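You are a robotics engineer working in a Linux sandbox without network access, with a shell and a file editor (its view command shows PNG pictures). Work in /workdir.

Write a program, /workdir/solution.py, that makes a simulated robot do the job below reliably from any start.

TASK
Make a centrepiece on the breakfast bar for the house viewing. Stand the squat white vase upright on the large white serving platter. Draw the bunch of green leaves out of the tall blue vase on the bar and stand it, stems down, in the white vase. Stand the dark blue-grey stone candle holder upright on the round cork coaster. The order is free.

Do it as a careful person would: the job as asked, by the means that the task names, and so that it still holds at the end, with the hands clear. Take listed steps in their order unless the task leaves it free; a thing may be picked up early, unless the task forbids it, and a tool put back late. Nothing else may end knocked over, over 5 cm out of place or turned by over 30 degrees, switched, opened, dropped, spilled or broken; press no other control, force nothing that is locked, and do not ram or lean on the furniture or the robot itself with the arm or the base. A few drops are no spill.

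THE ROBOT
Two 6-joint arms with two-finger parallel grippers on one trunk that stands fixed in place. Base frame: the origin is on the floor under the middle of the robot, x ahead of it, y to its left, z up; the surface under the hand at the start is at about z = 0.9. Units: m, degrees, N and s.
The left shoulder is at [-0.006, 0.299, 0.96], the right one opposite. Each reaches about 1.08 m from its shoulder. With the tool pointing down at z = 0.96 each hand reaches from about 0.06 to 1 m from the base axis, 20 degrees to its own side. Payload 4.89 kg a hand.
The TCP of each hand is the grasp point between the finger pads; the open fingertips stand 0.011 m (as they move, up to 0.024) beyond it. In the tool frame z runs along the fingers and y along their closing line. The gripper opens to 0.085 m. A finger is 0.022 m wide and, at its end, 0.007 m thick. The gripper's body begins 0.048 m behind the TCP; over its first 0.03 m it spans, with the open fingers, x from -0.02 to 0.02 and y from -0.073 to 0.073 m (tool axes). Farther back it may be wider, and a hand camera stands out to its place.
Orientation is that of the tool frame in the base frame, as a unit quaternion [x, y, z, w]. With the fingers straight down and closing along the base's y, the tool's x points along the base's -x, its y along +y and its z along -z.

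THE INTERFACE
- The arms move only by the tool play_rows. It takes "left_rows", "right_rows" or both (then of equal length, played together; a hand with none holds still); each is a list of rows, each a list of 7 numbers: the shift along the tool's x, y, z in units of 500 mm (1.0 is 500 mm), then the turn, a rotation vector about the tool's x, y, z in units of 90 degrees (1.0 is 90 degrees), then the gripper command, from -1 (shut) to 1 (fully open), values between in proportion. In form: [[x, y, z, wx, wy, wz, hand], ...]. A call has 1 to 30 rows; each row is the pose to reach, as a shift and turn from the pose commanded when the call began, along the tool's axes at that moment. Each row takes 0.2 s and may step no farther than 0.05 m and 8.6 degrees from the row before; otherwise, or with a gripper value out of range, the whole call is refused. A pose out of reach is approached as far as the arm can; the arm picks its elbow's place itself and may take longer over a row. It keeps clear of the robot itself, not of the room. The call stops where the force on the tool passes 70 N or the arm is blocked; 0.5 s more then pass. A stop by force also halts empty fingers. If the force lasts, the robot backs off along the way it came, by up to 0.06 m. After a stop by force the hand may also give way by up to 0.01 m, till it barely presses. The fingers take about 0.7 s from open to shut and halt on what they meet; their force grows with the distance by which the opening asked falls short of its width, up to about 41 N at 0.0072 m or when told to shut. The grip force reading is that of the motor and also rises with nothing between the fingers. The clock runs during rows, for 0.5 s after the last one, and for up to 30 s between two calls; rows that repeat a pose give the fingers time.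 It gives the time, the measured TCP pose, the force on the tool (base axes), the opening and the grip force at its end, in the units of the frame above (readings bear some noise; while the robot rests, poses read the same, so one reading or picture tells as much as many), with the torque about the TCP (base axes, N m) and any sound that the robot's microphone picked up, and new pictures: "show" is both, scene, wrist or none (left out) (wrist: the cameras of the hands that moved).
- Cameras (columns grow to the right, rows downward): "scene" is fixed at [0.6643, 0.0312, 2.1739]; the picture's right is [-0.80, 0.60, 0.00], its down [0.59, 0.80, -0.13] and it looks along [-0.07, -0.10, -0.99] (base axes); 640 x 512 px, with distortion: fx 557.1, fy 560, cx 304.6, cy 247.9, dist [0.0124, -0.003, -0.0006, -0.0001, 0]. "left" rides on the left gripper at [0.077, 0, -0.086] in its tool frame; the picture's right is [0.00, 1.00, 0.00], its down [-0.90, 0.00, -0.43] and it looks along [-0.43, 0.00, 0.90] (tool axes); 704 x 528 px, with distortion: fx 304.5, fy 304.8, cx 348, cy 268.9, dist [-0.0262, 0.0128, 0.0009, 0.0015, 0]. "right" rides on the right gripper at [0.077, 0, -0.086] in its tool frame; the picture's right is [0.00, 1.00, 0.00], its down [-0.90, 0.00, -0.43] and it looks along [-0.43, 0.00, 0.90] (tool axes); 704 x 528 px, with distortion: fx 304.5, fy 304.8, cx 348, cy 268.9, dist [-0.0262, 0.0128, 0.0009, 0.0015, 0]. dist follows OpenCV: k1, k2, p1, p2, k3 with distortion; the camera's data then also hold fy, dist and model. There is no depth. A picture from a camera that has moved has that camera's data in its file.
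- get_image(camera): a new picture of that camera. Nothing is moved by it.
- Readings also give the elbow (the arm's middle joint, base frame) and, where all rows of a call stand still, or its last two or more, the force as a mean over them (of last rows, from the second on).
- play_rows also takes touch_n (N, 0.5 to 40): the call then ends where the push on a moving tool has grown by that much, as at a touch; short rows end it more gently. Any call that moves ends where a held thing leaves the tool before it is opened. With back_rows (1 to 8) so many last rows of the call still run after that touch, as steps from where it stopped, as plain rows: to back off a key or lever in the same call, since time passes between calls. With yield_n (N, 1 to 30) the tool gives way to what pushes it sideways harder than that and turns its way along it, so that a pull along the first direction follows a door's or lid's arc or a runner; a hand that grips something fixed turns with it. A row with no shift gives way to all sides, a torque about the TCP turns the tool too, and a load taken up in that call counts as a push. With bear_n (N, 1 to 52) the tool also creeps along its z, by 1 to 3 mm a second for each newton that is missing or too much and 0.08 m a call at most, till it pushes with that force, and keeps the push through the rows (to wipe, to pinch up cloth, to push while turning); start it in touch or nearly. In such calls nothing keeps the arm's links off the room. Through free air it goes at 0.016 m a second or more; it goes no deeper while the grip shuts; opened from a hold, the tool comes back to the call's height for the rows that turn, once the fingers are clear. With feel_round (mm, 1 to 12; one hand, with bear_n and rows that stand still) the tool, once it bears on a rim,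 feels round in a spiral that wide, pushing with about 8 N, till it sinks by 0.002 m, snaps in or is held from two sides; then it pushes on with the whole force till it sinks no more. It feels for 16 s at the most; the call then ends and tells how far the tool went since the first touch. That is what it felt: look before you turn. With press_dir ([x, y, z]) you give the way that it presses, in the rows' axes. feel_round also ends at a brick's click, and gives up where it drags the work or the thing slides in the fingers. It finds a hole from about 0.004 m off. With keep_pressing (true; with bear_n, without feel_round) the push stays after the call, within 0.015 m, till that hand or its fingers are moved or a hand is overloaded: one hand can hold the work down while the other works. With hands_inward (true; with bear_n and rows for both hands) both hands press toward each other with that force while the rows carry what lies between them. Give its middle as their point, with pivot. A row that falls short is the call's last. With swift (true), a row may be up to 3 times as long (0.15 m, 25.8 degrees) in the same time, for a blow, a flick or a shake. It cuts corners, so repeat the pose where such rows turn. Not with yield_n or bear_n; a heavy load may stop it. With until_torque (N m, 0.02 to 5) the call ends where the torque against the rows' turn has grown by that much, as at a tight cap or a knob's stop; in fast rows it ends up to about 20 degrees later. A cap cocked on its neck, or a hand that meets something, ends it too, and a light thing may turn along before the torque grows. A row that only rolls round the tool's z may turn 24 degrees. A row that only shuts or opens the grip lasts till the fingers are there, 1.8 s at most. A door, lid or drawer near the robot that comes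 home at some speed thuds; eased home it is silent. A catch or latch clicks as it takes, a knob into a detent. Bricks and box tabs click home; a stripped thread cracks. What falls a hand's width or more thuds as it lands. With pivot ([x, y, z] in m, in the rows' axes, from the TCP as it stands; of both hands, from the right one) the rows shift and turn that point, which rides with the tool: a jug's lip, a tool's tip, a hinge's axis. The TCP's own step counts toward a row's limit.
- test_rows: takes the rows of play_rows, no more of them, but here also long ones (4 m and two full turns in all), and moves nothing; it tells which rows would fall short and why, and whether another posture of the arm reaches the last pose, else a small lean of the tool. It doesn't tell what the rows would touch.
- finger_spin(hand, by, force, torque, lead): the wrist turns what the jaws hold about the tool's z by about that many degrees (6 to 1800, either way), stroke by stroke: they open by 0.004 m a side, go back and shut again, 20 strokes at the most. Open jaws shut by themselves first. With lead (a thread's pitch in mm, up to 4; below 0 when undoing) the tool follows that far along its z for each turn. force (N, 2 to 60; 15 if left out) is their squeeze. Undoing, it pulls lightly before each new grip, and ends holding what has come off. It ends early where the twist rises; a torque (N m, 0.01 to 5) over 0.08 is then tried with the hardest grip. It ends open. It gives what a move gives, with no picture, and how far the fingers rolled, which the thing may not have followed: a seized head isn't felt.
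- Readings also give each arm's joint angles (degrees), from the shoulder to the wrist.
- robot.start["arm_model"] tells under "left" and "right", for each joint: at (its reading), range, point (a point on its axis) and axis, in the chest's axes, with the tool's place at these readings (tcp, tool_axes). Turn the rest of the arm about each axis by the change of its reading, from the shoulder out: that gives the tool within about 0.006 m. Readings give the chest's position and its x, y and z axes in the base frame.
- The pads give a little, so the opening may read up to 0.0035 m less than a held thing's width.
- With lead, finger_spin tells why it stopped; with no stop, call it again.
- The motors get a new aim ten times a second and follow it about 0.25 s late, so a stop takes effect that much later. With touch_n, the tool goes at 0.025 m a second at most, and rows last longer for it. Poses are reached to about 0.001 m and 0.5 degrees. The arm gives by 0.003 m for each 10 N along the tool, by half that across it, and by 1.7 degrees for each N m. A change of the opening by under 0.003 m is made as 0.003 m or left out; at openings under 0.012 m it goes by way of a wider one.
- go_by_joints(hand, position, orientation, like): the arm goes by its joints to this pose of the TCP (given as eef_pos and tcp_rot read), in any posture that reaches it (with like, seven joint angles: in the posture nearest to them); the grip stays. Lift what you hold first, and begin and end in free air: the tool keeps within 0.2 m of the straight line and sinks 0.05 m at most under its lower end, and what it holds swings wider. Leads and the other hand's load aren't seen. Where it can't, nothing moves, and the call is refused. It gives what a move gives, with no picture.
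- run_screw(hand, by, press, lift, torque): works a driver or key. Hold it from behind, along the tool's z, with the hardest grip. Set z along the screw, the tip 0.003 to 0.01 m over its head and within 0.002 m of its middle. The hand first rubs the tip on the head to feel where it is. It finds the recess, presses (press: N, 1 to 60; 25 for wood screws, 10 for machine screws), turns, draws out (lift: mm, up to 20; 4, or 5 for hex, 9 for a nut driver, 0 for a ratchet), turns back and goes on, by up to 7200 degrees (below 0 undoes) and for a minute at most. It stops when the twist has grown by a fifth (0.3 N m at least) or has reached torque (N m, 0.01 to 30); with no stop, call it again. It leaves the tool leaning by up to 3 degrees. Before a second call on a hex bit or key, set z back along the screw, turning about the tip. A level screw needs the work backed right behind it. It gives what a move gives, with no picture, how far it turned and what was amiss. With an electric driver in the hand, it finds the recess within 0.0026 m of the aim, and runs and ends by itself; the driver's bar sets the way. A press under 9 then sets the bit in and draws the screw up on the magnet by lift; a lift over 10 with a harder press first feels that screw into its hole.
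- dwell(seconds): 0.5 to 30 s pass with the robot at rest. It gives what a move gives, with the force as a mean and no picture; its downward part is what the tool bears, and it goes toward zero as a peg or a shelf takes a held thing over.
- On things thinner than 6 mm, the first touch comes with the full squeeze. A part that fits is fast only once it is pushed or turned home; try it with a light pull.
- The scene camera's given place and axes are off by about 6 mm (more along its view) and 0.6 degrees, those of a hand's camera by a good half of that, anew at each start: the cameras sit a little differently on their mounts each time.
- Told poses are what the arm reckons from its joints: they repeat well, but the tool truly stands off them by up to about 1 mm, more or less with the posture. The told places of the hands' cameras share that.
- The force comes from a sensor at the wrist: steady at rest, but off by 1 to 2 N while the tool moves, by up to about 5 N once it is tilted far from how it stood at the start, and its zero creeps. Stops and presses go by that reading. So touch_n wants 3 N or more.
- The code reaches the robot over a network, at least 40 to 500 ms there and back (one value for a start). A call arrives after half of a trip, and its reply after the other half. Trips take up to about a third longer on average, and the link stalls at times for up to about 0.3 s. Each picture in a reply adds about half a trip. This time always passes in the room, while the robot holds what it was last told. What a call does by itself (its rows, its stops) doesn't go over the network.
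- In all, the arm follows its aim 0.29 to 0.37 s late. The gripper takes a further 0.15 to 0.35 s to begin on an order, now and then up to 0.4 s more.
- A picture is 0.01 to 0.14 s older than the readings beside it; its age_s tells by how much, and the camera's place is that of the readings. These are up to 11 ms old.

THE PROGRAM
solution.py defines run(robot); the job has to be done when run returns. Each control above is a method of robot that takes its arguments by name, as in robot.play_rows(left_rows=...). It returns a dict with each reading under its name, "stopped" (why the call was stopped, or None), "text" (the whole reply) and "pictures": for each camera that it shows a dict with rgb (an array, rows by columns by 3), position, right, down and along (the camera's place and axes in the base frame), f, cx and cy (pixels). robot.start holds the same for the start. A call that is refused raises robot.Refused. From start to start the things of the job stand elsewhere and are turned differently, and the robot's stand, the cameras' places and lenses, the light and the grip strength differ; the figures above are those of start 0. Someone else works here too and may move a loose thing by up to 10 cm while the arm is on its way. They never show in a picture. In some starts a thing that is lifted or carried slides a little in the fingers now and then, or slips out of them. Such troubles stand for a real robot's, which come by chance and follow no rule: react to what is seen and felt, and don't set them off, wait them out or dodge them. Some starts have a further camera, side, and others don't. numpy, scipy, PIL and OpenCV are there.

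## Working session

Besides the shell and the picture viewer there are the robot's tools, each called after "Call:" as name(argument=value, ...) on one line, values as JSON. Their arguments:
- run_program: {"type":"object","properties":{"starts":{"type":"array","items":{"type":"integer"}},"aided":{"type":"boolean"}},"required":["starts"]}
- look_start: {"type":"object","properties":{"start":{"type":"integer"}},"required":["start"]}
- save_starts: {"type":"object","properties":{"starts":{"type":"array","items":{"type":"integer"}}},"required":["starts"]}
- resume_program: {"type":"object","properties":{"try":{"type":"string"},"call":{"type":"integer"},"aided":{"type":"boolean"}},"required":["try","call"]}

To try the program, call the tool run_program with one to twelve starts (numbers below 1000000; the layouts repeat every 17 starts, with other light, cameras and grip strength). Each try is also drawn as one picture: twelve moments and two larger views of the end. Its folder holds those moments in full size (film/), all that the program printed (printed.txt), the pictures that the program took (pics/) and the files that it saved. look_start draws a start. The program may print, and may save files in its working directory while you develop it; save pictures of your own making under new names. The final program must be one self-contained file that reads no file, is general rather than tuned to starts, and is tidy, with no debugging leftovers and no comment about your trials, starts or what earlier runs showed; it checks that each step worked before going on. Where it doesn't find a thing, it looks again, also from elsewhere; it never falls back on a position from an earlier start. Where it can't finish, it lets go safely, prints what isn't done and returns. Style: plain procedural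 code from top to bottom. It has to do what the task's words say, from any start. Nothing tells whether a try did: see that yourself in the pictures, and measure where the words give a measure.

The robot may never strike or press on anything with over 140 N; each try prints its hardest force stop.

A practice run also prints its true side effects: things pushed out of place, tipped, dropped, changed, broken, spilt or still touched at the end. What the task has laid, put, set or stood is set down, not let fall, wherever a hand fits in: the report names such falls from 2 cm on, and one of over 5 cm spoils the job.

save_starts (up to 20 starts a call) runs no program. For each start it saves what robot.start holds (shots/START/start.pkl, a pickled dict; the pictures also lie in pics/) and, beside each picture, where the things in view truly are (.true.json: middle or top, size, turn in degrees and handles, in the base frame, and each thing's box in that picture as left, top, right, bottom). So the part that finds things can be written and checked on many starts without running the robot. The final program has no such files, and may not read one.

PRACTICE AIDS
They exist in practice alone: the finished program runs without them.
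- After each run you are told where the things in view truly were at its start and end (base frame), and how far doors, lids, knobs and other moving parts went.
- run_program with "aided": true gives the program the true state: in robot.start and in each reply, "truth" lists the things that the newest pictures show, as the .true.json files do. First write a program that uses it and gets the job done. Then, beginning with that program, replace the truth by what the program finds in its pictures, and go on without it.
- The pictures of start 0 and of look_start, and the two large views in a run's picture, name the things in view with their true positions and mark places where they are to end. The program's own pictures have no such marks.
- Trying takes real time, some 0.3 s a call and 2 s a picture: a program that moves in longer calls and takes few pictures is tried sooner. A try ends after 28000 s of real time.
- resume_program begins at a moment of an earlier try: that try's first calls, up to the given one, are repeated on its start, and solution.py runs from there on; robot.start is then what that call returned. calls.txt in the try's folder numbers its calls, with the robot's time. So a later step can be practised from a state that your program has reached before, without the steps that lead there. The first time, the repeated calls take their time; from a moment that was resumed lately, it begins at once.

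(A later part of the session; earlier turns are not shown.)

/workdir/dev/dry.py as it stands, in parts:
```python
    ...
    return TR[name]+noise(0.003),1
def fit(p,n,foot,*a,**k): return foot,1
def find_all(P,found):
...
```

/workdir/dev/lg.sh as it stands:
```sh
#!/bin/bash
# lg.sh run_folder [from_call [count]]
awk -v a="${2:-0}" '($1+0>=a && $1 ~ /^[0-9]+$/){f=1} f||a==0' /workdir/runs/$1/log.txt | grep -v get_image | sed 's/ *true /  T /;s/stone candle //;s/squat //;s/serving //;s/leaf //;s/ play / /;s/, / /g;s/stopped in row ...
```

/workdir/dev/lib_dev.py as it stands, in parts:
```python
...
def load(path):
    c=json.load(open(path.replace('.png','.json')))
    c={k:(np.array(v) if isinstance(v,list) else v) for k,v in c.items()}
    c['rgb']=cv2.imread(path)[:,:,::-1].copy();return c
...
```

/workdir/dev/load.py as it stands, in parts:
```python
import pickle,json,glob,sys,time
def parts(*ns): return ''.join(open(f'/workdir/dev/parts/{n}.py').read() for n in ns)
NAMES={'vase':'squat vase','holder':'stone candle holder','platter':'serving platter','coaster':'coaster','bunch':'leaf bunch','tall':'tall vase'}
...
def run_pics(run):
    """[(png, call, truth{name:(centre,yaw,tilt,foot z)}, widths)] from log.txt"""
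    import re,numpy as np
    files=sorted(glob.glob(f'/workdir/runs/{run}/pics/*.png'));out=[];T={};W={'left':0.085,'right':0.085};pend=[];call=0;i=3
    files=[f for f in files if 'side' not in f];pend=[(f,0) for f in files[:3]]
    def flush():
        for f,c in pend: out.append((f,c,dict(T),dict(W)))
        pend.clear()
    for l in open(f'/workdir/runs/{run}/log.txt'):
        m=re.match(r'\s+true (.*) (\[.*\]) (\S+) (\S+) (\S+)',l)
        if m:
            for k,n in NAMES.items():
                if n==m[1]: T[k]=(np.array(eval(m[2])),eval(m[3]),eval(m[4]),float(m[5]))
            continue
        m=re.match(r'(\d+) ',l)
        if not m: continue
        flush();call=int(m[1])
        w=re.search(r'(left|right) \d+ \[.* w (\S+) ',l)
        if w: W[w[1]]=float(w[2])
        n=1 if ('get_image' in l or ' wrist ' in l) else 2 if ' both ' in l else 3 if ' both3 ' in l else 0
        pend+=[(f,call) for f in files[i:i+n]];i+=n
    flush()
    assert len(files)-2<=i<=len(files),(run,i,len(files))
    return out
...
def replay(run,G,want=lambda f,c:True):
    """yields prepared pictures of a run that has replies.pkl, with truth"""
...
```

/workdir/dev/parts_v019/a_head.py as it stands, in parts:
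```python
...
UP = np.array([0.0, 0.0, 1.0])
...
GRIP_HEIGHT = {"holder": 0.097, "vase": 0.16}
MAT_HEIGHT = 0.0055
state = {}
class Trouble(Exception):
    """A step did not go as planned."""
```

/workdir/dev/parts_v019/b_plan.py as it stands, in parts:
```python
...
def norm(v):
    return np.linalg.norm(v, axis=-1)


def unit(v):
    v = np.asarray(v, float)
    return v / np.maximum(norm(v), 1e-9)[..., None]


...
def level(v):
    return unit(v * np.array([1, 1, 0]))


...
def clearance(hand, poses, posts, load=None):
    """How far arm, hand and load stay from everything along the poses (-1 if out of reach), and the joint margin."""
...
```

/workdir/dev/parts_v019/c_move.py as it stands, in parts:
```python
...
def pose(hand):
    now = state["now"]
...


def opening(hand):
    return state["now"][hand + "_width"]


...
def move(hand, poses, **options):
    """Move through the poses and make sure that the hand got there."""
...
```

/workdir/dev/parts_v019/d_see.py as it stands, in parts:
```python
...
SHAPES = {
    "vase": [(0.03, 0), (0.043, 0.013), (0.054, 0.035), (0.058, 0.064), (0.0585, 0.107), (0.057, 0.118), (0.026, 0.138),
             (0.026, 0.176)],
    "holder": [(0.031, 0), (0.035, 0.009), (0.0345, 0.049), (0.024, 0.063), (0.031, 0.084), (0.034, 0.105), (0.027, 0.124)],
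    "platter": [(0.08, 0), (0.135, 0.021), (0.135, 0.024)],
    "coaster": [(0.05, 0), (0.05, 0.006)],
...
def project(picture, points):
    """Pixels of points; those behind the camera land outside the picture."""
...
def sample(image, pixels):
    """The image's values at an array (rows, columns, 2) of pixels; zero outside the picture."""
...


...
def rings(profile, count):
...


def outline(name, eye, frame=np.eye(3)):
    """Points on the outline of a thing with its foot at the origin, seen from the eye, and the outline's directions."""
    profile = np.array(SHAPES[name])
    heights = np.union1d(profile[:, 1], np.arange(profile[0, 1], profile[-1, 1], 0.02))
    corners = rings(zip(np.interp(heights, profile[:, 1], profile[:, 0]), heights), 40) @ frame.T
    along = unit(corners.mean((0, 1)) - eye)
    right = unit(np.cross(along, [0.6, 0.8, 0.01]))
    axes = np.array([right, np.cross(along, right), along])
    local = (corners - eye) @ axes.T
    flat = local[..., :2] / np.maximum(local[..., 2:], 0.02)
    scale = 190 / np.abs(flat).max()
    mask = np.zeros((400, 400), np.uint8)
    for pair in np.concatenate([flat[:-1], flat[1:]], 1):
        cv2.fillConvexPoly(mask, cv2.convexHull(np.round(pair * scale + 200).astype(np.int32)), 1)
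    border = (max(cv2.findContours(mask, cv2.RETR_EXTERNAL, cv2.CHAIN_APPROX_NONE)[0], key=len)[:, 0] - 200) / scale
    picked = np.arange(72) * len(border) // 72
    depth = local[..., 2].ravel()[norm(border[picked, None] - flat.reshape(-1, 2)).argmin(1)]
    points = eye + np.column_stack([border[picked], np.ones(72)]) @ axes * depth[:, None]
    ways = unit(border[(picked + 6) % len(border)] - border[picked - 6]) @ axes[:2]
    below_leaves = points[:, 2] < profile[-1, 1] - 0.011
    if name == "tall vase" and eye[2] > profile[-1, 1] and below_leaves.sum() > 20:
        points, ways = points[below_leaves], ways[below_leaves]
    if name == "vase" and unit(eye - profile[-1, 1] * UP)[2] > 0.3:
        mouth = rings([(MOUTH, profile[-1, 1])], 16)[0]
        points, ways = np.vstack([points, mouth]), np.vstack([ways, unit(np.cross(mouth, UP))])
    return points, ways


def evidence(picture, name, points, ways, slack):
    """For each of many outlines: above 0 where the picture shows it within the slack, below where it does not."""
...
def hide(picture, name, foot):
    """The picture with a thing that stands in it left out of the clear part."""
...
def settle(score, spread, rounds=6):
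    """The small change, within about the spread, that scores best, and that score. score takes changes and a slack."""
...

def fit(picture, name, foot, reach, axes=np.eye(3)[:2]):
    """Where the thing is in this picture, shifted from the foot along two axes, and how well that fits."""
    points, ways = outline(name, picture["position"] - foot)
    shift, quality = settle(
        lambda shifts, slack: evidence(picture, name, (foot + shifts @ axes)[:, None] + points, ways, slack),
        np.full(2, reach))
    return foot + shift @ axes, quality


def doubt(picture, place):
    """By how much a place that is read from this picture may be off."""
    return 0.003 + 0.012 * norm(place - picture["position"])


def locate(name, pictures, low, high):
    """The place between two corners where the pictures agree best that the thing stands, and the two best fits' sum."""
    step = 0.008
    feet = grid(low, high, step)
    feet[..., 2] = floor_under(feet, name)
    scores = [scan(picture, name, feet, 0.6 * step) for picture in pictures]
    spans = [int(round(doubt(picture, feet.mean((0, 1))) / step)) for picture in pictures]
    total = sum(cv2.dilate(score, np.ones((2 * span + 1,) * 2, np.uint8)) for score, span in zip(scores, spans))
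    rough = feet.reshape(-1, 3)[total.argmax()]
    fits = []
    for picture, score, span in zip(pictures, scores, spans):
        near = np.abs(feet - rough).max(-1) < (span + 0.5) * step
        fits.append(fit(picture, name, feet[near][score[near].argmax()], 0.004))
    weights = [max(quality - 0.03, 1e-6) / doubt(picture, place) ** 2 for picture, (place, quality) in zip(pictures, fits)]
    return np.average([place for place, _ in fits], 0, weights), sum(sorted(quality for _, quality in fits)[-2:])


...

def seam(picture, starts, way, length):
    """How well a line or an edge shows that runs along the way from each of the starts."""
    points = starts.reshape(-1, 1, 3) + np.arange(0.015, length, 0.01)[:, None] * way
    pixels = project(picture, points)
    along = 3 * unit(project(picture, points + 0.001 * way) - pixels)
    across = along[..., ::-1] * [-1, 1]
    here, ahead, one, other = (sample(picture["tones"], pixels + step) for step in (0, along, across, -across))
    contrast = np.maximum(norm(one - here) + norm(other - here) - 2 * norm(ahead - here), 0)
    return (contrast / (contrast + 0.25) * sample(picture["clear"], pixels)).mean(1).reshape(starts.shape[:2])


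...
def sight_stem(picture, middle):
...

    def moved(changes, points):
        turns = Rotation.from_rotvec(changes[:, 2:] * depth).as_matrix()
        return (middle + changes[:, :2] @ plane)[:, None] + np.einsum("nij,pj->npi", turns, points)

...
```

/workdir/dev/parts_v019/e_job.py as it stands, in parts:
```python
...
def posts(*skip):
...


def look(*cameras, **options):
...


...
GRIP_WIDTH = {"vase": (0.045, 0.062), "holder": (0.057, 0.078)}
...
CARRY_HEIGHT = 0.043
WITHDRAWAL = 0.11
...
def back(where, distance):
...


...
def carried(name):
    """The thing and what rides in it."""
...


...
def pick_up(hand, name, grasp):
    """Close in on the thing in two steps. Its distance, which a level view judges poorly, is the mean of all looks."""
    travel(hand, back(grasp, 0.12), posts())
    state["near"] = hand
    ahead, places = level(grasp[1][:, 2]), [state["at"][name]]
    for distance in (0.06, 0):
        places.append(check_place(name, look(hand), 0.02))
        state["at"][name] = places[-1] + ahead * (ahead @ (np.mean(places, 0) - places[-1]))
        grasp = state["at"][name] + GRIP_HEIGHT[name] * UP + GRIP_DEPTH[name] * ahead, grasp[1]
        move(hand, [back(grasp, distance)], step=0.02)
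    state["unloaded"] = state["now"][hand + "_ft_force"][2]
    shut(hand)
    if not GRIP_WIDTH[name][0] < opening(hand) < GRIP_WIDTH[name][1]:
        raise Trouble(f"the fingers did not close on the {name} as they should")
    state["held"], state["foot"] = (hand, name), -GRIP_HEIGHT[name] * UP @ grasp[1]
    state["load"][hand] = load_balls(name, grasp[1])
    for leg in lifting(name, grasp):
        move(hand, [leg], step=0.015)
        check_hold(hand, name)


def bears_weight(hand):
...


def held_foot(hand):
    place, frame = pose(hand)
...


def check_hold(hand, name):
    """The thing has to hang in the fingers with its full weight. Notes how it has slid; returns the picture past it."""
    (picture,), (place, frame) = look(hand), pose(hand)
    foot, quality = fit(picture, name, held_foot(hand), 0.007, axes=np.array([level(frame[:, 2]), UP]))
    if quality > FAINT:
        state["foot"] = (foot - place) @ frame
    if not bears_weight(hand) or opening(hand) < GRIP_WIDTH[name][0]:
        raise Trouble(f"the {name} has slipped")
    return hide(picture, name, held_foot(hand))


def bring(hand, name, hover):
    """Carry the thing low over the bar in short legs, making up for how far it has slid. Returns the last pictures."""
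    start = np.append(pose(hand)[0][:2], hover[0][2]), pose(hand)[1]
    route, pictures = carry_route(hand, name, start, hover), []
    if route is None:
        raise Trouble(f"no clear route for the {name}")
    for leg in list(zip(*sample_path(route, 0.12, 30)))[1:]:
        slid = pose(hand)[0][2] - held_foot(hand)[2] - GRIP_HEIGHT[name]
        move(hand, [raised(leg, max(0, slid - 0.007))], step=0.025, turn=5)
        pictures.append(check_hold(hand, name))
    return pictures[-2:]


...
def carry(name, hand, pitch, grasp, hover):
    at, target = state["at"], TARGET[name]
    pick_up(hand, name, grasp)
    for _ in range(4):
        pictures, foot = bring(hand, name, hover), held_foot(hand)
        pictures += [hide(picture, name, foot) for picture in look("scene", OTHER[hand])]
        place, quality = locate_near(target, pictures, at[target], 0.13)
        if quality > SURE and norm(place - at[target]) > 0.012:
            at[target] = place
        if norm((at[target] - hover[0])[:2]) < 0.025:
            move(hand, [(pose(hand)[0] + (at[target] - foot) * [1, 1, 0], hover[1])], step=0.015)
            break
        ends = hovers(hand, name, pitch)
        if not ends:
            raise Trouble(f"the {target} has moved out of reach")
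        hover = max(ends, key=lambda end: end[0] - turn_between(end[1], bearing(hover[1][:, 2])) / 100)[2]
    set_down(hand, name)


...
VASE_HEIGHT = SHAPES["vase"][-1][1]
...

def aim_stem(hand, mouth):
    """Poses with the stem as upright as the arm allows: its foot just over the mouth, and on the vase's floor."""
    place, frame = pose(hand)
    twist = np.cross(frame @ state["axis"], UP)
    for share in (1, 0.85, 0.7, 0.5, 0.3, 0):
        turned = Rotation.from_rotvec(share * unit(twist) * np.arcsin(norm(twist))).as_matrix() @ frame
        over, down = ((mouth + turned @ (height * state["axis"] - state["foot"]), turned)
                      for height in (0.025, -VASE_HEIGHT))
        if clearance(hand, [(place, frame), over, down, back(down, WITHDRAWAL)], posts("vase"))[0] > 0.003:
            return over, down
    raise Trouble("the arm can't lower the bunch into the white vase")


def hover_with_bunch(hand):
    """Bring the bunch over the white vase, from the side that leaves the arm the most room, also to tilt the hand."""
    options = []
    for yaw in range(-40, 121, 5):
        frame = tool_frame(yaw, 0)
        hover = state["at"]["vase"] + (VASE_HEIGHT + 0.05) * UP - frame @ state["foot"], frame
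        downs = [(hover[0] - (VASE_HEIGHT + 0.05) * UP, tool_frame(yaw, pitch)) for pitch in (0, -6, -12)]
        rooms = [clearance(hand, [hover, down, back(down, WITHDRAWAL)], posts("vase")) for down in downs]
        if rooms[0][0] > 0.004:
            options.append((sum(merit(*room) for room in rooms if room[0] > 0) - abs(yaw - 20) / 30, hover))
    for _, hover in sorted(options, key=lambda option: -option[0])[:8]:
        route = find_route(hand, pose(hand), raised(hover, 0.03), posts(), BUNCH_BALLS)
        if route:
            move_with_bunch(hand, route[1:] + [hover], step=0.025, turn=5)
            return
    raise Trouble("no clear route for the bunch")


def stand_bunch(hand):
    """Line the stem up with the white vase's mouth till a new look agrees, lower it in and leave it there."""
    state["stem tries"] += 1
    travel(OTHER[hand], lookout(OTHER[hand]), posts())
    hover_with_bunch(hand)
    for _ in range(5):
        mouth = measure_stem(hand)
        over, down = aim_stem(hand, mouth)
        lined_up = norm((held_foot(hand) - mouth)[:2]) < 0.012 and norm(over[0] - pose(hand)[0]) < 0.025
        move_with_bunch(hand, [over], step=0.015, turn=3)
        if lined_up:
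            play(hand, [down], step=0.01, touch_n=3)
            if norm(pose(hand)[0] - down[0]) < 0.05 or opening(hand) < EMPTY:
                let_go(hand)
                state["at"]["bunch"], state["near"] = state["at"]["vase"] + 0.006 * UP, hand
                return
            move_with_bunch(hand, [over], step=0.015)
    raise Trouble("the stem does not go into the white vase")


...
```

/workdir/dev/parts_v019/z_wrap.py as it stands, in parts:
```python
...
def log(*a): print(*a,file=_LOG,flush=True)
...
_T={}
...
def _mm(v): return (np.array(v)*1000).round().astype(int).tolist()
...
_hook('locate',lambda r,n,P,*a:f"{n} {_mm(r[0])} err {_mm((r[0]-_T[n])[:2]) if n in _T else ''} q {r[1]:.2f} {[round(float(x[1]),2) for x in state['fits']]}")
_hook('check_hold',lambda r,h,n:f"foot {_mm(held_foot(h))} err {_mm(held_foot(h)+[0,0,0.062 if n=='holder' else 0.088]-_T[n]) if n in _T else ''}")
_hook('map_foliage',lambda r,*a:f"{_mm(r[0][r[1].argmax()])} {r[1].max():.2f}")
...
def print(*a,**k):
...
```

```bash
cd /workdir; W=130 dev/lg.sh 019_start36 0 400 | grep "#\|!!\|STOP" | grep -v "check_hold\|# locate [ctp]" | tail -42
```

```text
   # map_foliage [800 -330 1175] 1.70
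   # locate vase [780 -93 900] err [9 2] q 0.81 [0.0 0.52 0.29 0.22]
   # locate holder [543 418 906] err [0 4] q 0.94 [0.47 0.43 0.47 0.41]
   # plan_carry holder 7.0 left p45 y70 y70
   # plan_carry vase 7.0 left p45 y-90 y-90
   # locate holder [546 419 905] err [3 5] q 0.43 [0.43]
   # locate holder [545 420 906] err [2 6] q 0.39 [0.39]
59 113.5 left 8 [0.5623 0.4302 1.0027] F [0.0 -0.7 -5.8] w 0.0664 22.8  touch STOP touch
   # map_foliage [810 -330 1175] 1.73
   # locate vase [781 -92 900] err [10 3] q 0.82 [0.0 0.52 0.3 0.23]
   # locate holder [562 427 905] err [3 5] q 0.89 [0.42 0.43 0.46 0.42]
   # plan_carry vase 7.0 left p45 y-90 y-90
   # locate vase [771 -101 900] err [0 -6] q 0.51 [0.51]
   # locate vase [809 -171 900] err [2 -10] q 0.55 [0.55]
   !! the vase has moved by 0.083 m
   # map_foliage [800 -330 1175] 1.70
   # locate vase [811 -166 900] err [4 -5] q 1.00 [0.49 0.51 0.26 0.21]
   # locate holder [563 428 906] err [4 6] q 0.88 [0.0 0.43 0.45 0.42]
   # plan_carry vase 7.0 left p45 y-50 y-50
   # locate vase [811 -165 900] err [4 -4] q 0.40 [0.4]
   # locate vase [810 -166 900] err [3 -5] q 0.40 [0.4]
101 201.2 left 8 [0.4978 -0.0712 1.0689] F [-0.5 2.8 -3.4] w 0.0536 21.2  touch STOP touch
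   # map_foliage [810 -330 1175] 1.72
   # locate vase [499 -61 906] err [3 1] q 0.71 [0.37 0.25 0.31 0.34]
   # locate holder [563 428 905] err [4 6] q 0.88 [0.0 0.43 0.45 0.42]
115 232.2 right 8 [0.7855 -0.3294 1.1405] F [1.9 3.2 0.9] w 0.0851 0.2  touch STOP touch
   # sight_stem [497 -61 1145] [ 0.08 -0.06  1.  ] 0.43
   # sight_stem [486 -68 1147] [0.15 0.09 0.98] 0.50
   # locate vase [495 -65 905] err [-1 -3] q 0.38 [0.38]
   # locate vase [500 -66 906] err [4 -4] q 0.41 [0.41]
   # measure_stem foot [488 -72 1144] axis [0.169 0.053 0.984] mouth [498 -62 1083] intool [215 -9 -6]
   # sight_stem [500 -61 1107] [-0.01  0.01  1.  ] 0.43
   # sight_stem [498 -61 1108] [0. 0. 1.] 0.53
   # locate vase [495 -65 906] err [-1 -3] q 0.38 [0.38]
   # locate vase [500 -66 905] err [4 -4] q 0.39 [0.39]
   # measure_stem foot [499 -62 1107] axis [-0.003  0.011  1.   ] mouth [497 -62 1083] intool [216 -10 -7]
136 288.0 right 23 [0.4645 -0.0647 1.1371] F [3.0 3.9 1.5] w 0.0583 19.9  touch STOP touch
   # map_foliage [500 -50 1205] 2.29
   # locate vase [494 -58 905] err [-2 5] q 0.41 [0.26 0.12 0.13 0.15]
   # locate vase [495 -57 905] err [-1 6] q 0.40 [0.25 0.12 0.12 0.15]
   # locate holder [564 425 906] err [5 3] q 0.89 [0.0 0.43 0.46 0.05]
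   !! The centrepiece is done.
```

```bash
cd /workdir; cat > dev/t28.py <<'E'
import sys,os,re; sys.path.insert(0,'/workdir/dev')
from load import *
exec(parts('a_head','b_plan','c_move','d_see','e_job'))
D=[]
for run in sorted(sum((glob.glob('runs/'+g) for g in sys.argv[1:]),[])):
    run=run[5:];calls=[];c=0
    for l in open(f'runs/{run}/log.txt'):
        m=re.match(r'(\d+) ',l)
        if m: c=int(m[1])
        if '# check_hold' in l: calls.append(c)
    for p,c,T,W in replay(run,globals(),lambda f,c:c in calls):
        h=p['camera'];pl,fr=pose(h);name='holder' if W[h]>0.061 else 'vase'
        D.append((run,c,name,dict(p,rgb=None,tones=p['tones'][...,:1].astype(np.float16),clear=p['clear'].astype(np.uint8)),pl,fr,T[name][0],T[name][2]))
pickle.dump(D,open('/tmp/hold.pkl','wb'));print(len(D))
E
python3 dev/t28.py '01[6789]*'; cat > dev/t29.py <<'E'
import sys,os,re; sys.path.insert(0,'/workdir/dev')
from load import *
exec(parts('a_head','b_plan','c_move','d_see','e_job'))
D=pickle.load(open('/tmp/hold.pkl','rb'));G=[]
for d in D:
    if G and G[-1][-1][0]==d[0] and G[-1][-1][2]==d[2] and d[1]-G[-1][-1][1]<6: G[-1].append(d)
    else: G.append([d])
def grain(picture, blur):
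    light = picture["tones"][..., 0].astype(np.float32)
    band = cv2.GaussianBlur(light, (0, 0), blur) - cv2.GaussianBlur(light, (0, 0), K*blur)
    return band / (np.abs(band) + C)
def follow(first, picture, points0, points, axes, pivot):
    best=np.zeros(3);random=np.random.default_rng(0)
    for blur,spread in SCHED:
        was=sample(grain(first,blur),project(first,points0[None]))[0];was-=was.mean();img=grain(picture,blur)
        for shrink in (1,0.5):
            ch=best+random.normal(size=(N,3))*[0.008,0.008,0.1]*spread*shrink;ch[0]=best
            turns=Rotation.from_rotvec(ch[:,2:]*axes[2]).as_matrix()
            now=sample(img,project(picture,(pivot+ch[:,:2]@axes[:2])[:,None]+np.einsum('nij,pj->npi',turns,points-pivot)));now-=now.mean(1,keepdims=True)
            sc=unit(now)@unit(was);best=ch[sc.argmax()]
    return best,sc.max()
for arg in sys.argv[2:]:
  K,C,N,SCHED=eval(arg);E={'holder':[],'vase':[]};t0=time.time()
  for g in G:
    run,c,name,p0,pl0,fr0,c0,tilt0=g[0];H=SHAPES[name][-1][1]
    if len(g)<2: continue
    prof=np.array(SHAPES[name]);hs=np.arange(0.004,H,0.003);ring=rings(zip(np.interp(hs,prof[:,1],prof[:,0]),hs),60).reshape(-1,3);foot0=pl0-GRIP_HEIGHT[name]*UP
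    pts=foot0+ring;ok=(np.sum(level(ring)*level(p0['position']-pts),1)>0.4)&(sample(p0['clear'].astype(np.float32),project(p0,pts[None]))[0]==1);pts=pts[ok];pts=pts[::1+len(pts)//600]
    loc=(pts-pl0)@fr0;cen=(foot0+H/2*UP-pl0)@fr0;cen0=cen;ax=UP@fr0;tc0=(c0-pl0)@fr0;rows=[]
    for _,c,_,p,pl,fr,ct,tilt in g[1:]:
        axes=np.array([level(fr[:,2]),UP,fr[:,1]]);ch,q=follow(p0,p,pts,pl+loc@fr.T,axes,pl)
        Rm=fr.T@Rotation.from_rotvec(ch[2]*axes[2]).as_matrix()@fr;sh=ch[:2]@axes[:2]@fr
        loc=loc@Rm.T+sh;cen=Rm@cen+sh;ax=Rm@ax
        est=axes[:2]@fr@(cen-cen0)*1000;tr=axes[:2]@fr@((ct-pl)@fr-tc0)*1000;te=np.degrees(np.arcsin(axes[0]@fr@ax))
        rows.append([*tr,tilt-tilt0,*est,te,q*100]);E[name].append([*np.abs(est-tr),abs(abs(te)-abs(tilt-tilt0)),q])
    r=np.array(rows).round().astype(int)
    if sys.argv[1]=='v' and (np.abs(r[:,:3]).max()>4 or np.abs(r[:,3:6]).max()>4): print(run,name,'true',r[-1,:3],'est',r[-1,3:6],'q',r[:,6].min(),'worst',np.abs(r[:,:2]-r[:,3:5]).max())
  for n in E: print(arg,n,len(E[n]),'p50/95/100',np.percentile(np.array(E[n])[:,:3],[50,95,100],0).T.round(1).tolist(),'q',np.percentile(np.array(E[n])[:,3],[0,5,50]).round(2),round(time.time()-t0))
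E
python3 dev/t29.py v "3,0.02,300,[(6,1),(3,0.4),(1.5,0.15)]"
```

```text
487
016_start12 holder true [ 0  0 -1] est [ 1  0 -1] q 25 worst 6
016_start3 vase true [0 1 0] est [-12  -2   6] q 34 worst 12
016_start4 holder true [ 0  0 -1] est [ 3  2 -6] q 27 worst 4
016_start4 vase true [0 0 0] est [-9  1  6] q 25 worst 9
016_start5 holder true [ 2 -5  1] est [ 1 -6 -1] q 19 worst 4
016_start7 holder true [ 11 -12   6] est [  4  -6 -12] q 27 worst 11
016_start7 vase true [-1  0  0] est [ 3 -1  2] q 38 worst 4
016_start8 holder true [  7 -12   3] est [ 4 -7 -6] q 33 worst 6
016_start8 vase true [ 0 -6 -1] est [-3 -5  0] q 37 worst 3
017_start0 vase true [ 0  0 -1] est [  8  -4 -13] q 29 worst 8
017_start10 vase true [0 0 0] est [-5 -1  4] q 48 worst 5
017_start14 vase true [ 0  0 -1] est [-11  -3   8] q 9 worst 11
018_start10 vase true [ 0  0 -1] est [-2  0  0] q 40 worst 7
019_start27 holder true [ 15 -12  12] est [ 30 -25  -4] q 37 worst 15
019_start29 vase true [0 0 0] est [-2 -1  2] q 35 worst 6
019_start36 vase true [-2 -4  0] est [-2 -5  1] q 37 worst 2
019_start37 vase true [0 0 0] est [-13   0  14] q 28 worst 13
3,0.02,300,[(6,1),(3,0.4),(1.5,0.15)] holder 272 p50/95/100 [[0.7, 3.0, 14.6], [0.6, 2.4, 12.2], [0.6, 3.6, 14.0]] q [0.13 0.28 0.59] 60
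3,0.02,300,[(6,1),(3,0.4),(1.5,0.15)] vase 145 p50/95/100 [[0.7, 4.9, 13.0], [0.5, 2.3, 3.8], [0.5, 3.6, 13.8]] q [0.09 0.35 0.58] 60
```

```bash
cd /workdir; python3 - <<'E'
s=open('dev/t29.py').read()
s=s.replace("ch,q=follow(p0,p,pts,pl+loc@fr.T,axes,pl)","now=pl+loc@fr.T;piv=now.mean(0);ch,q=follow(p0,p,pts,now,axes,piv)")
s=s.replace("sh=ch[:2]@axes[:2]@fr\n","sh=ch[:2]@axes[:2]@fr;pv=(piv-pl)@fr;sh=sh+pv-Rm@pv\n")
s=s.replace("ax=Rm@ax\n","ax=Rm@ax\n        if FF: p0,pts=p,pl+loc@fr.T\n")
s=s.replace("K,C,N,SCHED=eval","FF,GAIN,K,C,N,SCHED=eval")
s=s.replace("best=ch[sc.argmax()]\n    return best,sc.max()","best=ch[sc.argmax()]\n    z=sample(img,project(picture,points[None]))[0];z=unit(z-z.mean())@unit(was)\n    return (best,sc.max()) if sc.max()>z+GAIN else (0*best,z)")
s=s.replace("def follow(first, picture, points0, points, axes, pivot):\n","def follow(first, picture, points0, points, axes, pivot):\n")
open('dev/t29.py','w').write(s)
E
(python3 dev/t29.py v "1,0.08,3,0.02,300,[(6,1),(3,0.4),(1.5,0.15)]" > /tmp/a.txt & python3 dev/t29.py v "1,0.08,3,0.01,400,[(3,1),(2,0.4),(1.2,0.15)]" > /tmp/b.txt; wait); cat /tmp/a.txt /tmp/b.txt
```

```text
016_start5 holder true [ 2 -5  1] est [ 1 -5 -3] q 37 worst 2
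016_start7 holder true [ 11 -12   6] est [  8 -11  -4] q 39 worst 4
016_start8 holder true [  7 -12   3] est [ 3 -7 -7] q 45 worst 5
016_start8 vase true [ 0 -6 -1] est [-1 -5 -1] q 45 worst 1
019_start27 holder true [ 15 -12  12] est [ 18 -15 -11] q 62 worst 3
019_start36 vase true [-2 -4  0] est [-2 -5  1] q 47 worst 1
1,0.08,3,0.02,300,[(6,1),(3,0.4),(1.5,0.15)] holder 272 p50/95/100 [[0.4, 2.5, 3.6], [0.4, 1.8, 4.9], [0.4, 1.8, 3.8]] q [0.37 0.58 0.78] 62
1,0.08,3,0.02,300,[(6,1),(3,0.4),(1.5,0.15)] vase 145 p50/95/100 [[0.5, 1.3, 2.5], [0.4, 1.3, 4.2], [0.4, 1.0, 1.8]] q [0.33 0.53 0.74] 62
016_start5 holder true [ 2 -5  1] est [ 1 -5 -4] q 33 worst 3
016_start7 holder true [ 11 -12   6] est [  6 -10  -5] q 33 worst 6
016_start8 holder true [  7 -12   3] est [ 5 -6 -9] q 43 worst 6
016_start8 vase true [ 0 -6 -1] est [-1 -5  0] q 39 worst 1
019_start27 holder true [ 15 -12  12] est [ 18 -15 -11] q 55 worst 3
019_start36 vase true [-2 -4  0] est [-2 -5  1] q 42 worst 1
1,0.08,3,0.01,400,[(3,1),(2,0.4),(1.2,0.15)] holder 272 p50/95/100 [[0.5, 2.0, 5.4], [0.4, 1.8, 5.4], [0.4, 1.8, 5.9]] q [0.33 0.54 0.73] 68
1,0.08,3,0.01,400,[(3,1),(2,0.4),(1.2,0.15)] vase 145 p50/95/100 [[0.5, 1.2, 3.5], [0.4, 1.1, 2.8], [0.3, 1.1, 1.8]] q [0.3  0.43 0.7 ] 68
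```

```bash
cd /workdir/dev; python3 - <<'E'
def rep(a,b,n=1):
    global s
    assert s.count(a)==n,(a,s.count(a))
    s=s.replace(a,b)
def between(a,b,new):
    global s
    i=s.index(a);j=s.index(b,i) if b else len(s);s=s[:i]+new+s[j:]
p='parts/d_see.py';s=open(p).read()
rep('''def outline(name, eye, frame=np.eye(3)):''','''def surface(name, spacing, count):
    """Rings of points on a thing with its foot at the origin."""
    radii, heights = np.transpose(SHAPES[name])
    levels = np.union1d(heights, np.arange(heights[0], heights[-1], spacing))
    return rings(zip(np.interp(levels, heights, radii), levels), count)


def outline(name, eye, frame=np.eye(3)):''')
rep('''    profile = np.array(SHAPES[name])
    heights = np.union1d(profile[:, 1], np.arange(profile[0, 1], profile[-1, 1], 0.02))
    corners = rings(zip(np.interp(heights, profile[:, 1], profile[:, 0]), heights), 40) @ frame.T
''','''    corners, top = surface(name, 0.02, 40) @ frame.T, SHAPES[name][-1][1]
''')
rep("profile[-1, 1]","top",4)
between('def fit(','def doubt','''def fit(picture, name, foot):
    """Where close to the foot the thing stands in this picture, and how well that fits."""
    points, ways = outline(name, picture["position"] - foot)

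    def score(shifts, slack):
        return evidence(picture, name, (foot + shifts @ np.eye(3)[:2])[:, None] + points, ways, slack)

    shift, quality = settle(score, np.array([0.004, 0.004]))
    return foot + np.append(shift, 0), quality


''')
rep("feet[near][score[near].argmax()], 0.004))","feet[near][score[near].argmax()]))")
rep('''def seam(''','''def grain(picture, blur):
    """The fine pattern of light and dark in a picture, whatever its contrast."""
    light = picture["tones"][..., 0]
    band = cv2.GaussianBlur(light, (0, 0), blur) - cv2.GaussianBlur(light, (0, 0), 3 * blur)
    return band / (np.abs(band) + 0.02)


def follow(before, picture, name, foot, axis, ahead):
    """The foot and axis of a held thing, from how its pattern has slid and tipped between two pictures of its hand."""
    around = surface(name, 0.004, 50).reshape(-1, 3)
    points = foot + Rotation.from_rotvec(np.cross(UP, axis)).apply(around)
    facing = np.sum(level(around) * level(picture["position"] - points), 1) > 0.4
    points = points[facing & (sample(picture["clear"], project(picture, points[None]))[0] == 1)]
    if len(points) < 50:
        return foot, axis
    middle = points.mean(0)

    def moved(changes, points):
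        return shifted(points - middle, middle, np.array([ahead, UP]), np.cross(UP, ahead), changes)

    def score(changes, slack):
        blur = max(1.5, 2000 * slack)
        was = sample(grain(before, blur), project(picture, points[None]))[0]
        now = sample(grain(picture, blur), project(picture, moved(changes, points)))
        return unit(now - now.mean(1, keepdims=True)) @ unit(was - was.mean())

    change, match = settle(score, np.array([0.008, 0.008, 0.1]))
    if match < score(np.zeros((1, 3)), 0)[0] + 0.08:
        return foot, axis
    foot, top = moved(change[None], np.array([foot, foot + axis]))[0]
    return foot, top - foot


def seam(''')
rep('''def fit(''','''def shifted(points, middle, plane, hinge, changes):
    """The points round a middle, for each of many changes: two shifts in a plane and a turn round the hinge."""
    turns = Rotation.from_rotvec(changes[:, 2:] * hinge).as_matrix()
    return (middle + changes[:, :2] @ plane)[:, None] + np.einsum("nij,pj->npi", turns, points)


def fit(''')
between('''    def moved(changes, points):
        turns''','','''    def score(changes, slack):
        return evidence(picture, "stem", shifted(points, middle, plane, depth, changes), ways, slack)

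    change, quality = settle(score, np.array([0.003, 0.006, 0.06]))
    foot, top = shifted(np.array([-0.0575 * axis, 0.0575 * axis]), middle, plane, depth, change[None])[0]
    return foot, unit(top - foot), quality
''')
open(p,'w').write(s)

p='parts/e_job.py';s=open(p).read()
rep('''    state["held"], state["foot"] = (hand, name), -GRIP_HEIGHT[name] * UP @ grasp[1]
''','''    state.update(held=(hand, name), foot=-GRIP_HEIGHT[name] * UP @ grasp[1], axis=UP @ grasp[1], sight=look(hand)[0])
''')
between('def check_hold','def bring','''def check_hold(hand, name):
    """The thing has to hang in the fingers with its full weight. Notes how it has slid; returns the picture past it."""
    if not bears_weight(hand) or opening(hand) < GRIP_WIDTH[name][0]:
        raise Trouble(f"the {name} has slipped")
    (picture,), (place, frame) = look(hand), pose(hand)
    foot, axis = follow(state["sight"], picture, name, held_foot(hand), frame @ state["axis"], level(frame[:, 2]))
    state.update(foot=(foot - place) @ frame, axis=axis @ frame, sight=picture)
    return hide(picture, name, foot)


def line_up(hand, point, heights, around):
    """Poses that hold the load as upright as the arm allows, with its foot at two heights over the point."""
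    place, frame = pose(hand)
    twist = np.cross(frame @ state["axis"], UP)
    for share in (1, 0.85, 0.7, 0.5, 0.3, 0):
        turned = Rotation.from_rotvec(share * unit(twist) * np.arcsin(norm(twist))).as_matrix() @ frame
        over, down = ((point + turned @ (height * state["axis"] - state["foot"]), turned) for height in heights)
        if clearance(hand, [(place, frame), over, down, back(down, WITHDRAWAL)], around)[0] > 0:
            return over, down
    raise Trouble(f"the {hand} arm has no room to lower its load")


''')
rep("max(0, slid - 0.007)","max(0, slid)")
rep('''            move(hand, [(pose(hand)[0] + (at[target] - foot) * [1, 1, 0], hover[1])], step=0.015)
''','''            over, _ = line_up(hand, at[target], (CARRY_HEIGHT, MAT_HEIGHT), posts(*carried(name), target))
            move(hand, [over], step=0.015, turn=3)
''')
between('def aim_stem','def hover_with_bunch','')
rep("over, down = aim_stem(hand, mouth)","over, down = line_up(hand, mouth, (0.025, -VASE_HEIGHT), posts(\"vase\"))")
open(p,'w').write(s)
p='parts/z_wrap.py';s=open(p).read()
rep('''f"foot {_mm(held_foot(h))} err {_mm(held_foot(h)+[0,0,0.062 if n=='holder' else 0.088]-_T[n]) if n in _T else ''}"''','''f"foot {_mm(held_foot(h))} tilt {np.degrees(np.arccos((pose(h)[1]@state['axis'])[2])):.0f} err {_mm(held_foot(h)+pose(h)[1]@state['axis']*(0.062 if n=='holder' else 0.088)-_T[n]) if n in _T else ''}"''')
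open(p,'w').write(s)
s=open('dry.py').read()
rep("def fit(p,n,foot,*a,**k): return foot,1","def follow(b,p,n,foot,axis,ahead): return foot,axis")
open('dry.py','w').write(s)
E
./build.sh; cd ..; cat > dev/t33.py <<'E'
import sys,os,re; sys.path.insert(0,'/workdir/dev')
from load import *
exec(parts('a_head','b_plan','c_move','d_see','e_job'))
D=pickle.load(open('/tmp/hold.pkl','rb'));G=[]
for d in D:
    if G and G[-1][-1][0]==d[0] and G[-1][-1][2]==d[2] and d[1]-G[-1][-1][1]<6: G[-1].append(d)
    else: G.append([d])
F=lambda p:dict(p,tones=p['tones'].astype(np.float32),clear=p['clear'].astype(np.float32))
E={'holder':[],'vase':[]};t0=time.time()
for g in G:
    run,c,name,p0,pl0,fr0,c0,tilt0=g[0];H=SHAPES[name][-1][1];p0=F(p0)
    if len(g)<2: continue
    foot=-GRIP_HEIGHT[name]*UP@fr0;ax=UP@fr0;cen0=foot+H/2*ax;tc0=(c0-pl0)@fr0;rows=[]
    for _,c,_,p,pl,fr,ct,tilt in g[1:]:
        p=F(p);axes=np.array([level(fr[:,2]),UP]);f,a=follow(p0,p,name,pl+fr@foot,fr@ax,axes[0]);foot,ax,p0=(f-pl)@fr,a@fr,p
        est=axes@fr@(foot+H/2*ax-cen0)*1000;tr=axes@fr@((ct-pl)@fr-tc0)*1000;te=np.degrees(np.arcsin(axes[0]@fr@ax))
        rows.append([*tr,tilt-tilt0,*est,te]);E[name].append([*np.abs(est-tr),abs(abs(te)-abs(tilt-tilt0))])
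    r=np.array(rows).round().astype(int)
    if np.abs(r).max()>4: print(run,name,'true',r[-1,:3],'est',r[-1,3:6],'worst',np.abs(r[:,:2]-r[:,3:5]).max())
for n in E: print(n,len(E[n]),'p50/95/100',np.percentile(np.array(E[n]),[50,95,100],0).T.round(1).tolist(),round(time.time()-t0))
E
python3 dev/t33.py & python3 dev/dry.py 0 2; wait
```

```text
seed 0 over
seed 1 over
016_start5 holder true [ 2 -5  1] est [ 3 -6  0] worst 1
016_start7 holder true [ 11 -12   6] est [ 11 -13  -3] worst 2
016_start8 holder true [  7 -12   3] est [ 2 -5 -8] worst 7
016_start8 vase true [ 0 -6 -1] est [-5 -5 -3] worst 5
018_start12 vase true [-2 -3  0] est [-5  0  0] worst 3
019_start27 holder true [ 15 -12  12] est [ 13 -10 -13] worst 3
holder 272 p50/95/100 [[0.4, 1.4, 5.2], [0.4, 1.1, 6.9], [0.3, 1.1, 5.2]] 99
vase 145 p50/95/100 [[0.4, 1.5, 4.4], [0.3, 1.1, 4.4], [0.3, 0.9, 2.0]] 99
```

```bash
cd /workdir; cat > dev/sum.py <<'E'
"""sum.py run-prefix: one line per try from the aided log"""
import sys,glob,re,numpy as np
for d in sorted(glob.glob(f'/workdir/runs/{sys.argv[1]}*'),key=lambda x:(x.split('/')[-1][:3],int(x.split('start')[-1]))):
    T={};T0={};mx={};msg=[];F=0;t=0
    for l in open(d+'/log.txt'):
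        m=re.match(r'\s+true (.*) (\[.*\]) (\S+) (\S+) (\S+)',l)
        if m:
            n=m[1].split()[-1] if m[1]!='tall vase' else 'tall';T[n]=np.array(eval(m[2]));T0.setdefault(n,T[n]);T[n+'t']=eval(m[4]) or 0;mx[n]=max(mx.get(n,0),T[n+'t'])
        if '!!' in l and 'is done' not in l: msg.append(l.strip()[7:45])
        if 'heard' in l: msg.append('HEARD')
        m=re.match(r'\d+ (\S+) play',l)
        if m: t=m[1]
    o=lambda a,b:round(np.linalg.norm((a-b)[:2])*1000)
    print(d.split('/')[-1],t,'holder',o(T['holder'],T['coaster']),'vase',o(T['vase'],T['platter']),'bunch',o(T['bunch'],T['vase']),T['bunch'][2],T['buncht'],'| tilt max',*[f'{k[0]}{mx.get(k)}' for k in ('holder','vase','tall','bunch')],'| moved',*[f'{k}{o(T[k],T0[k])}' for k in ('coaster','platter','tall','tealight') if k in T and o(T[k],T0[k])>2],msg or '')
E
python3 dev/sum.py 019
```

```text
019_start27 212.7 holder 9 vase 11 bunch 12 1.104 4 | tilt max h12 v2 t1 b6 | moved coaster9 ['holder has moved by 0.069 m']
019_start29 220.0 holder 1 vase 2 bunch 11 1.104 0 | tilt max h1 v1 t1 b12 | moved ['holder has moved by 0.065 m']
019_start30 190.6 holder 8 vase 5 bunch 11 1.105 2 | tilt max h0 v1 t0 b10 | moved 
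019_start33 184.9 holder 15 vase 2 bunch 11 1.104 1 | tilt max h0 v1 t2 b5 | moved 
019_start34 178.6 holder 4 vase 4 bunch 10 1.105 4 | tilt max h1 v1 t1 b11 | moved 
019_start35 211.8 holder 11 vase 5 bunch 9 1.105 5 | tilt max h5 v1 t1 b6 | moved ['vase has moved by 0.067 m']
019_start36 300.1 holder 6 vase 9 bunch 11 1.104 1 | tilt max h1 v2 t1 b11 | moved ['vase has moved by 0.083 m']
019_start37 248.3 holder 11 vase 2 bunch 10 1.105 2 | tilt max h1 v1 t1 b8 | moved ['holder has slipped']
019_start38 188.1 holder 1 vase 6 bunch 12 1.104 2 | tilt max h1 v1 t1 b5 | moved 
019_start39 175.6 holder 4 vase 6 bunch 11 1.104 0 | tilt max h1 v1 t1 b6 | moved 
019_start40 192.3 holder 11 vase 7 bunch 11 1.105 3 | tilt max h1 v0 t1 b15 | moved 
019_start41 211.0 holder 3 vase 4 bunch 10 1.104 1 | tilt max h0 v1 t1 b12 | moved 
```

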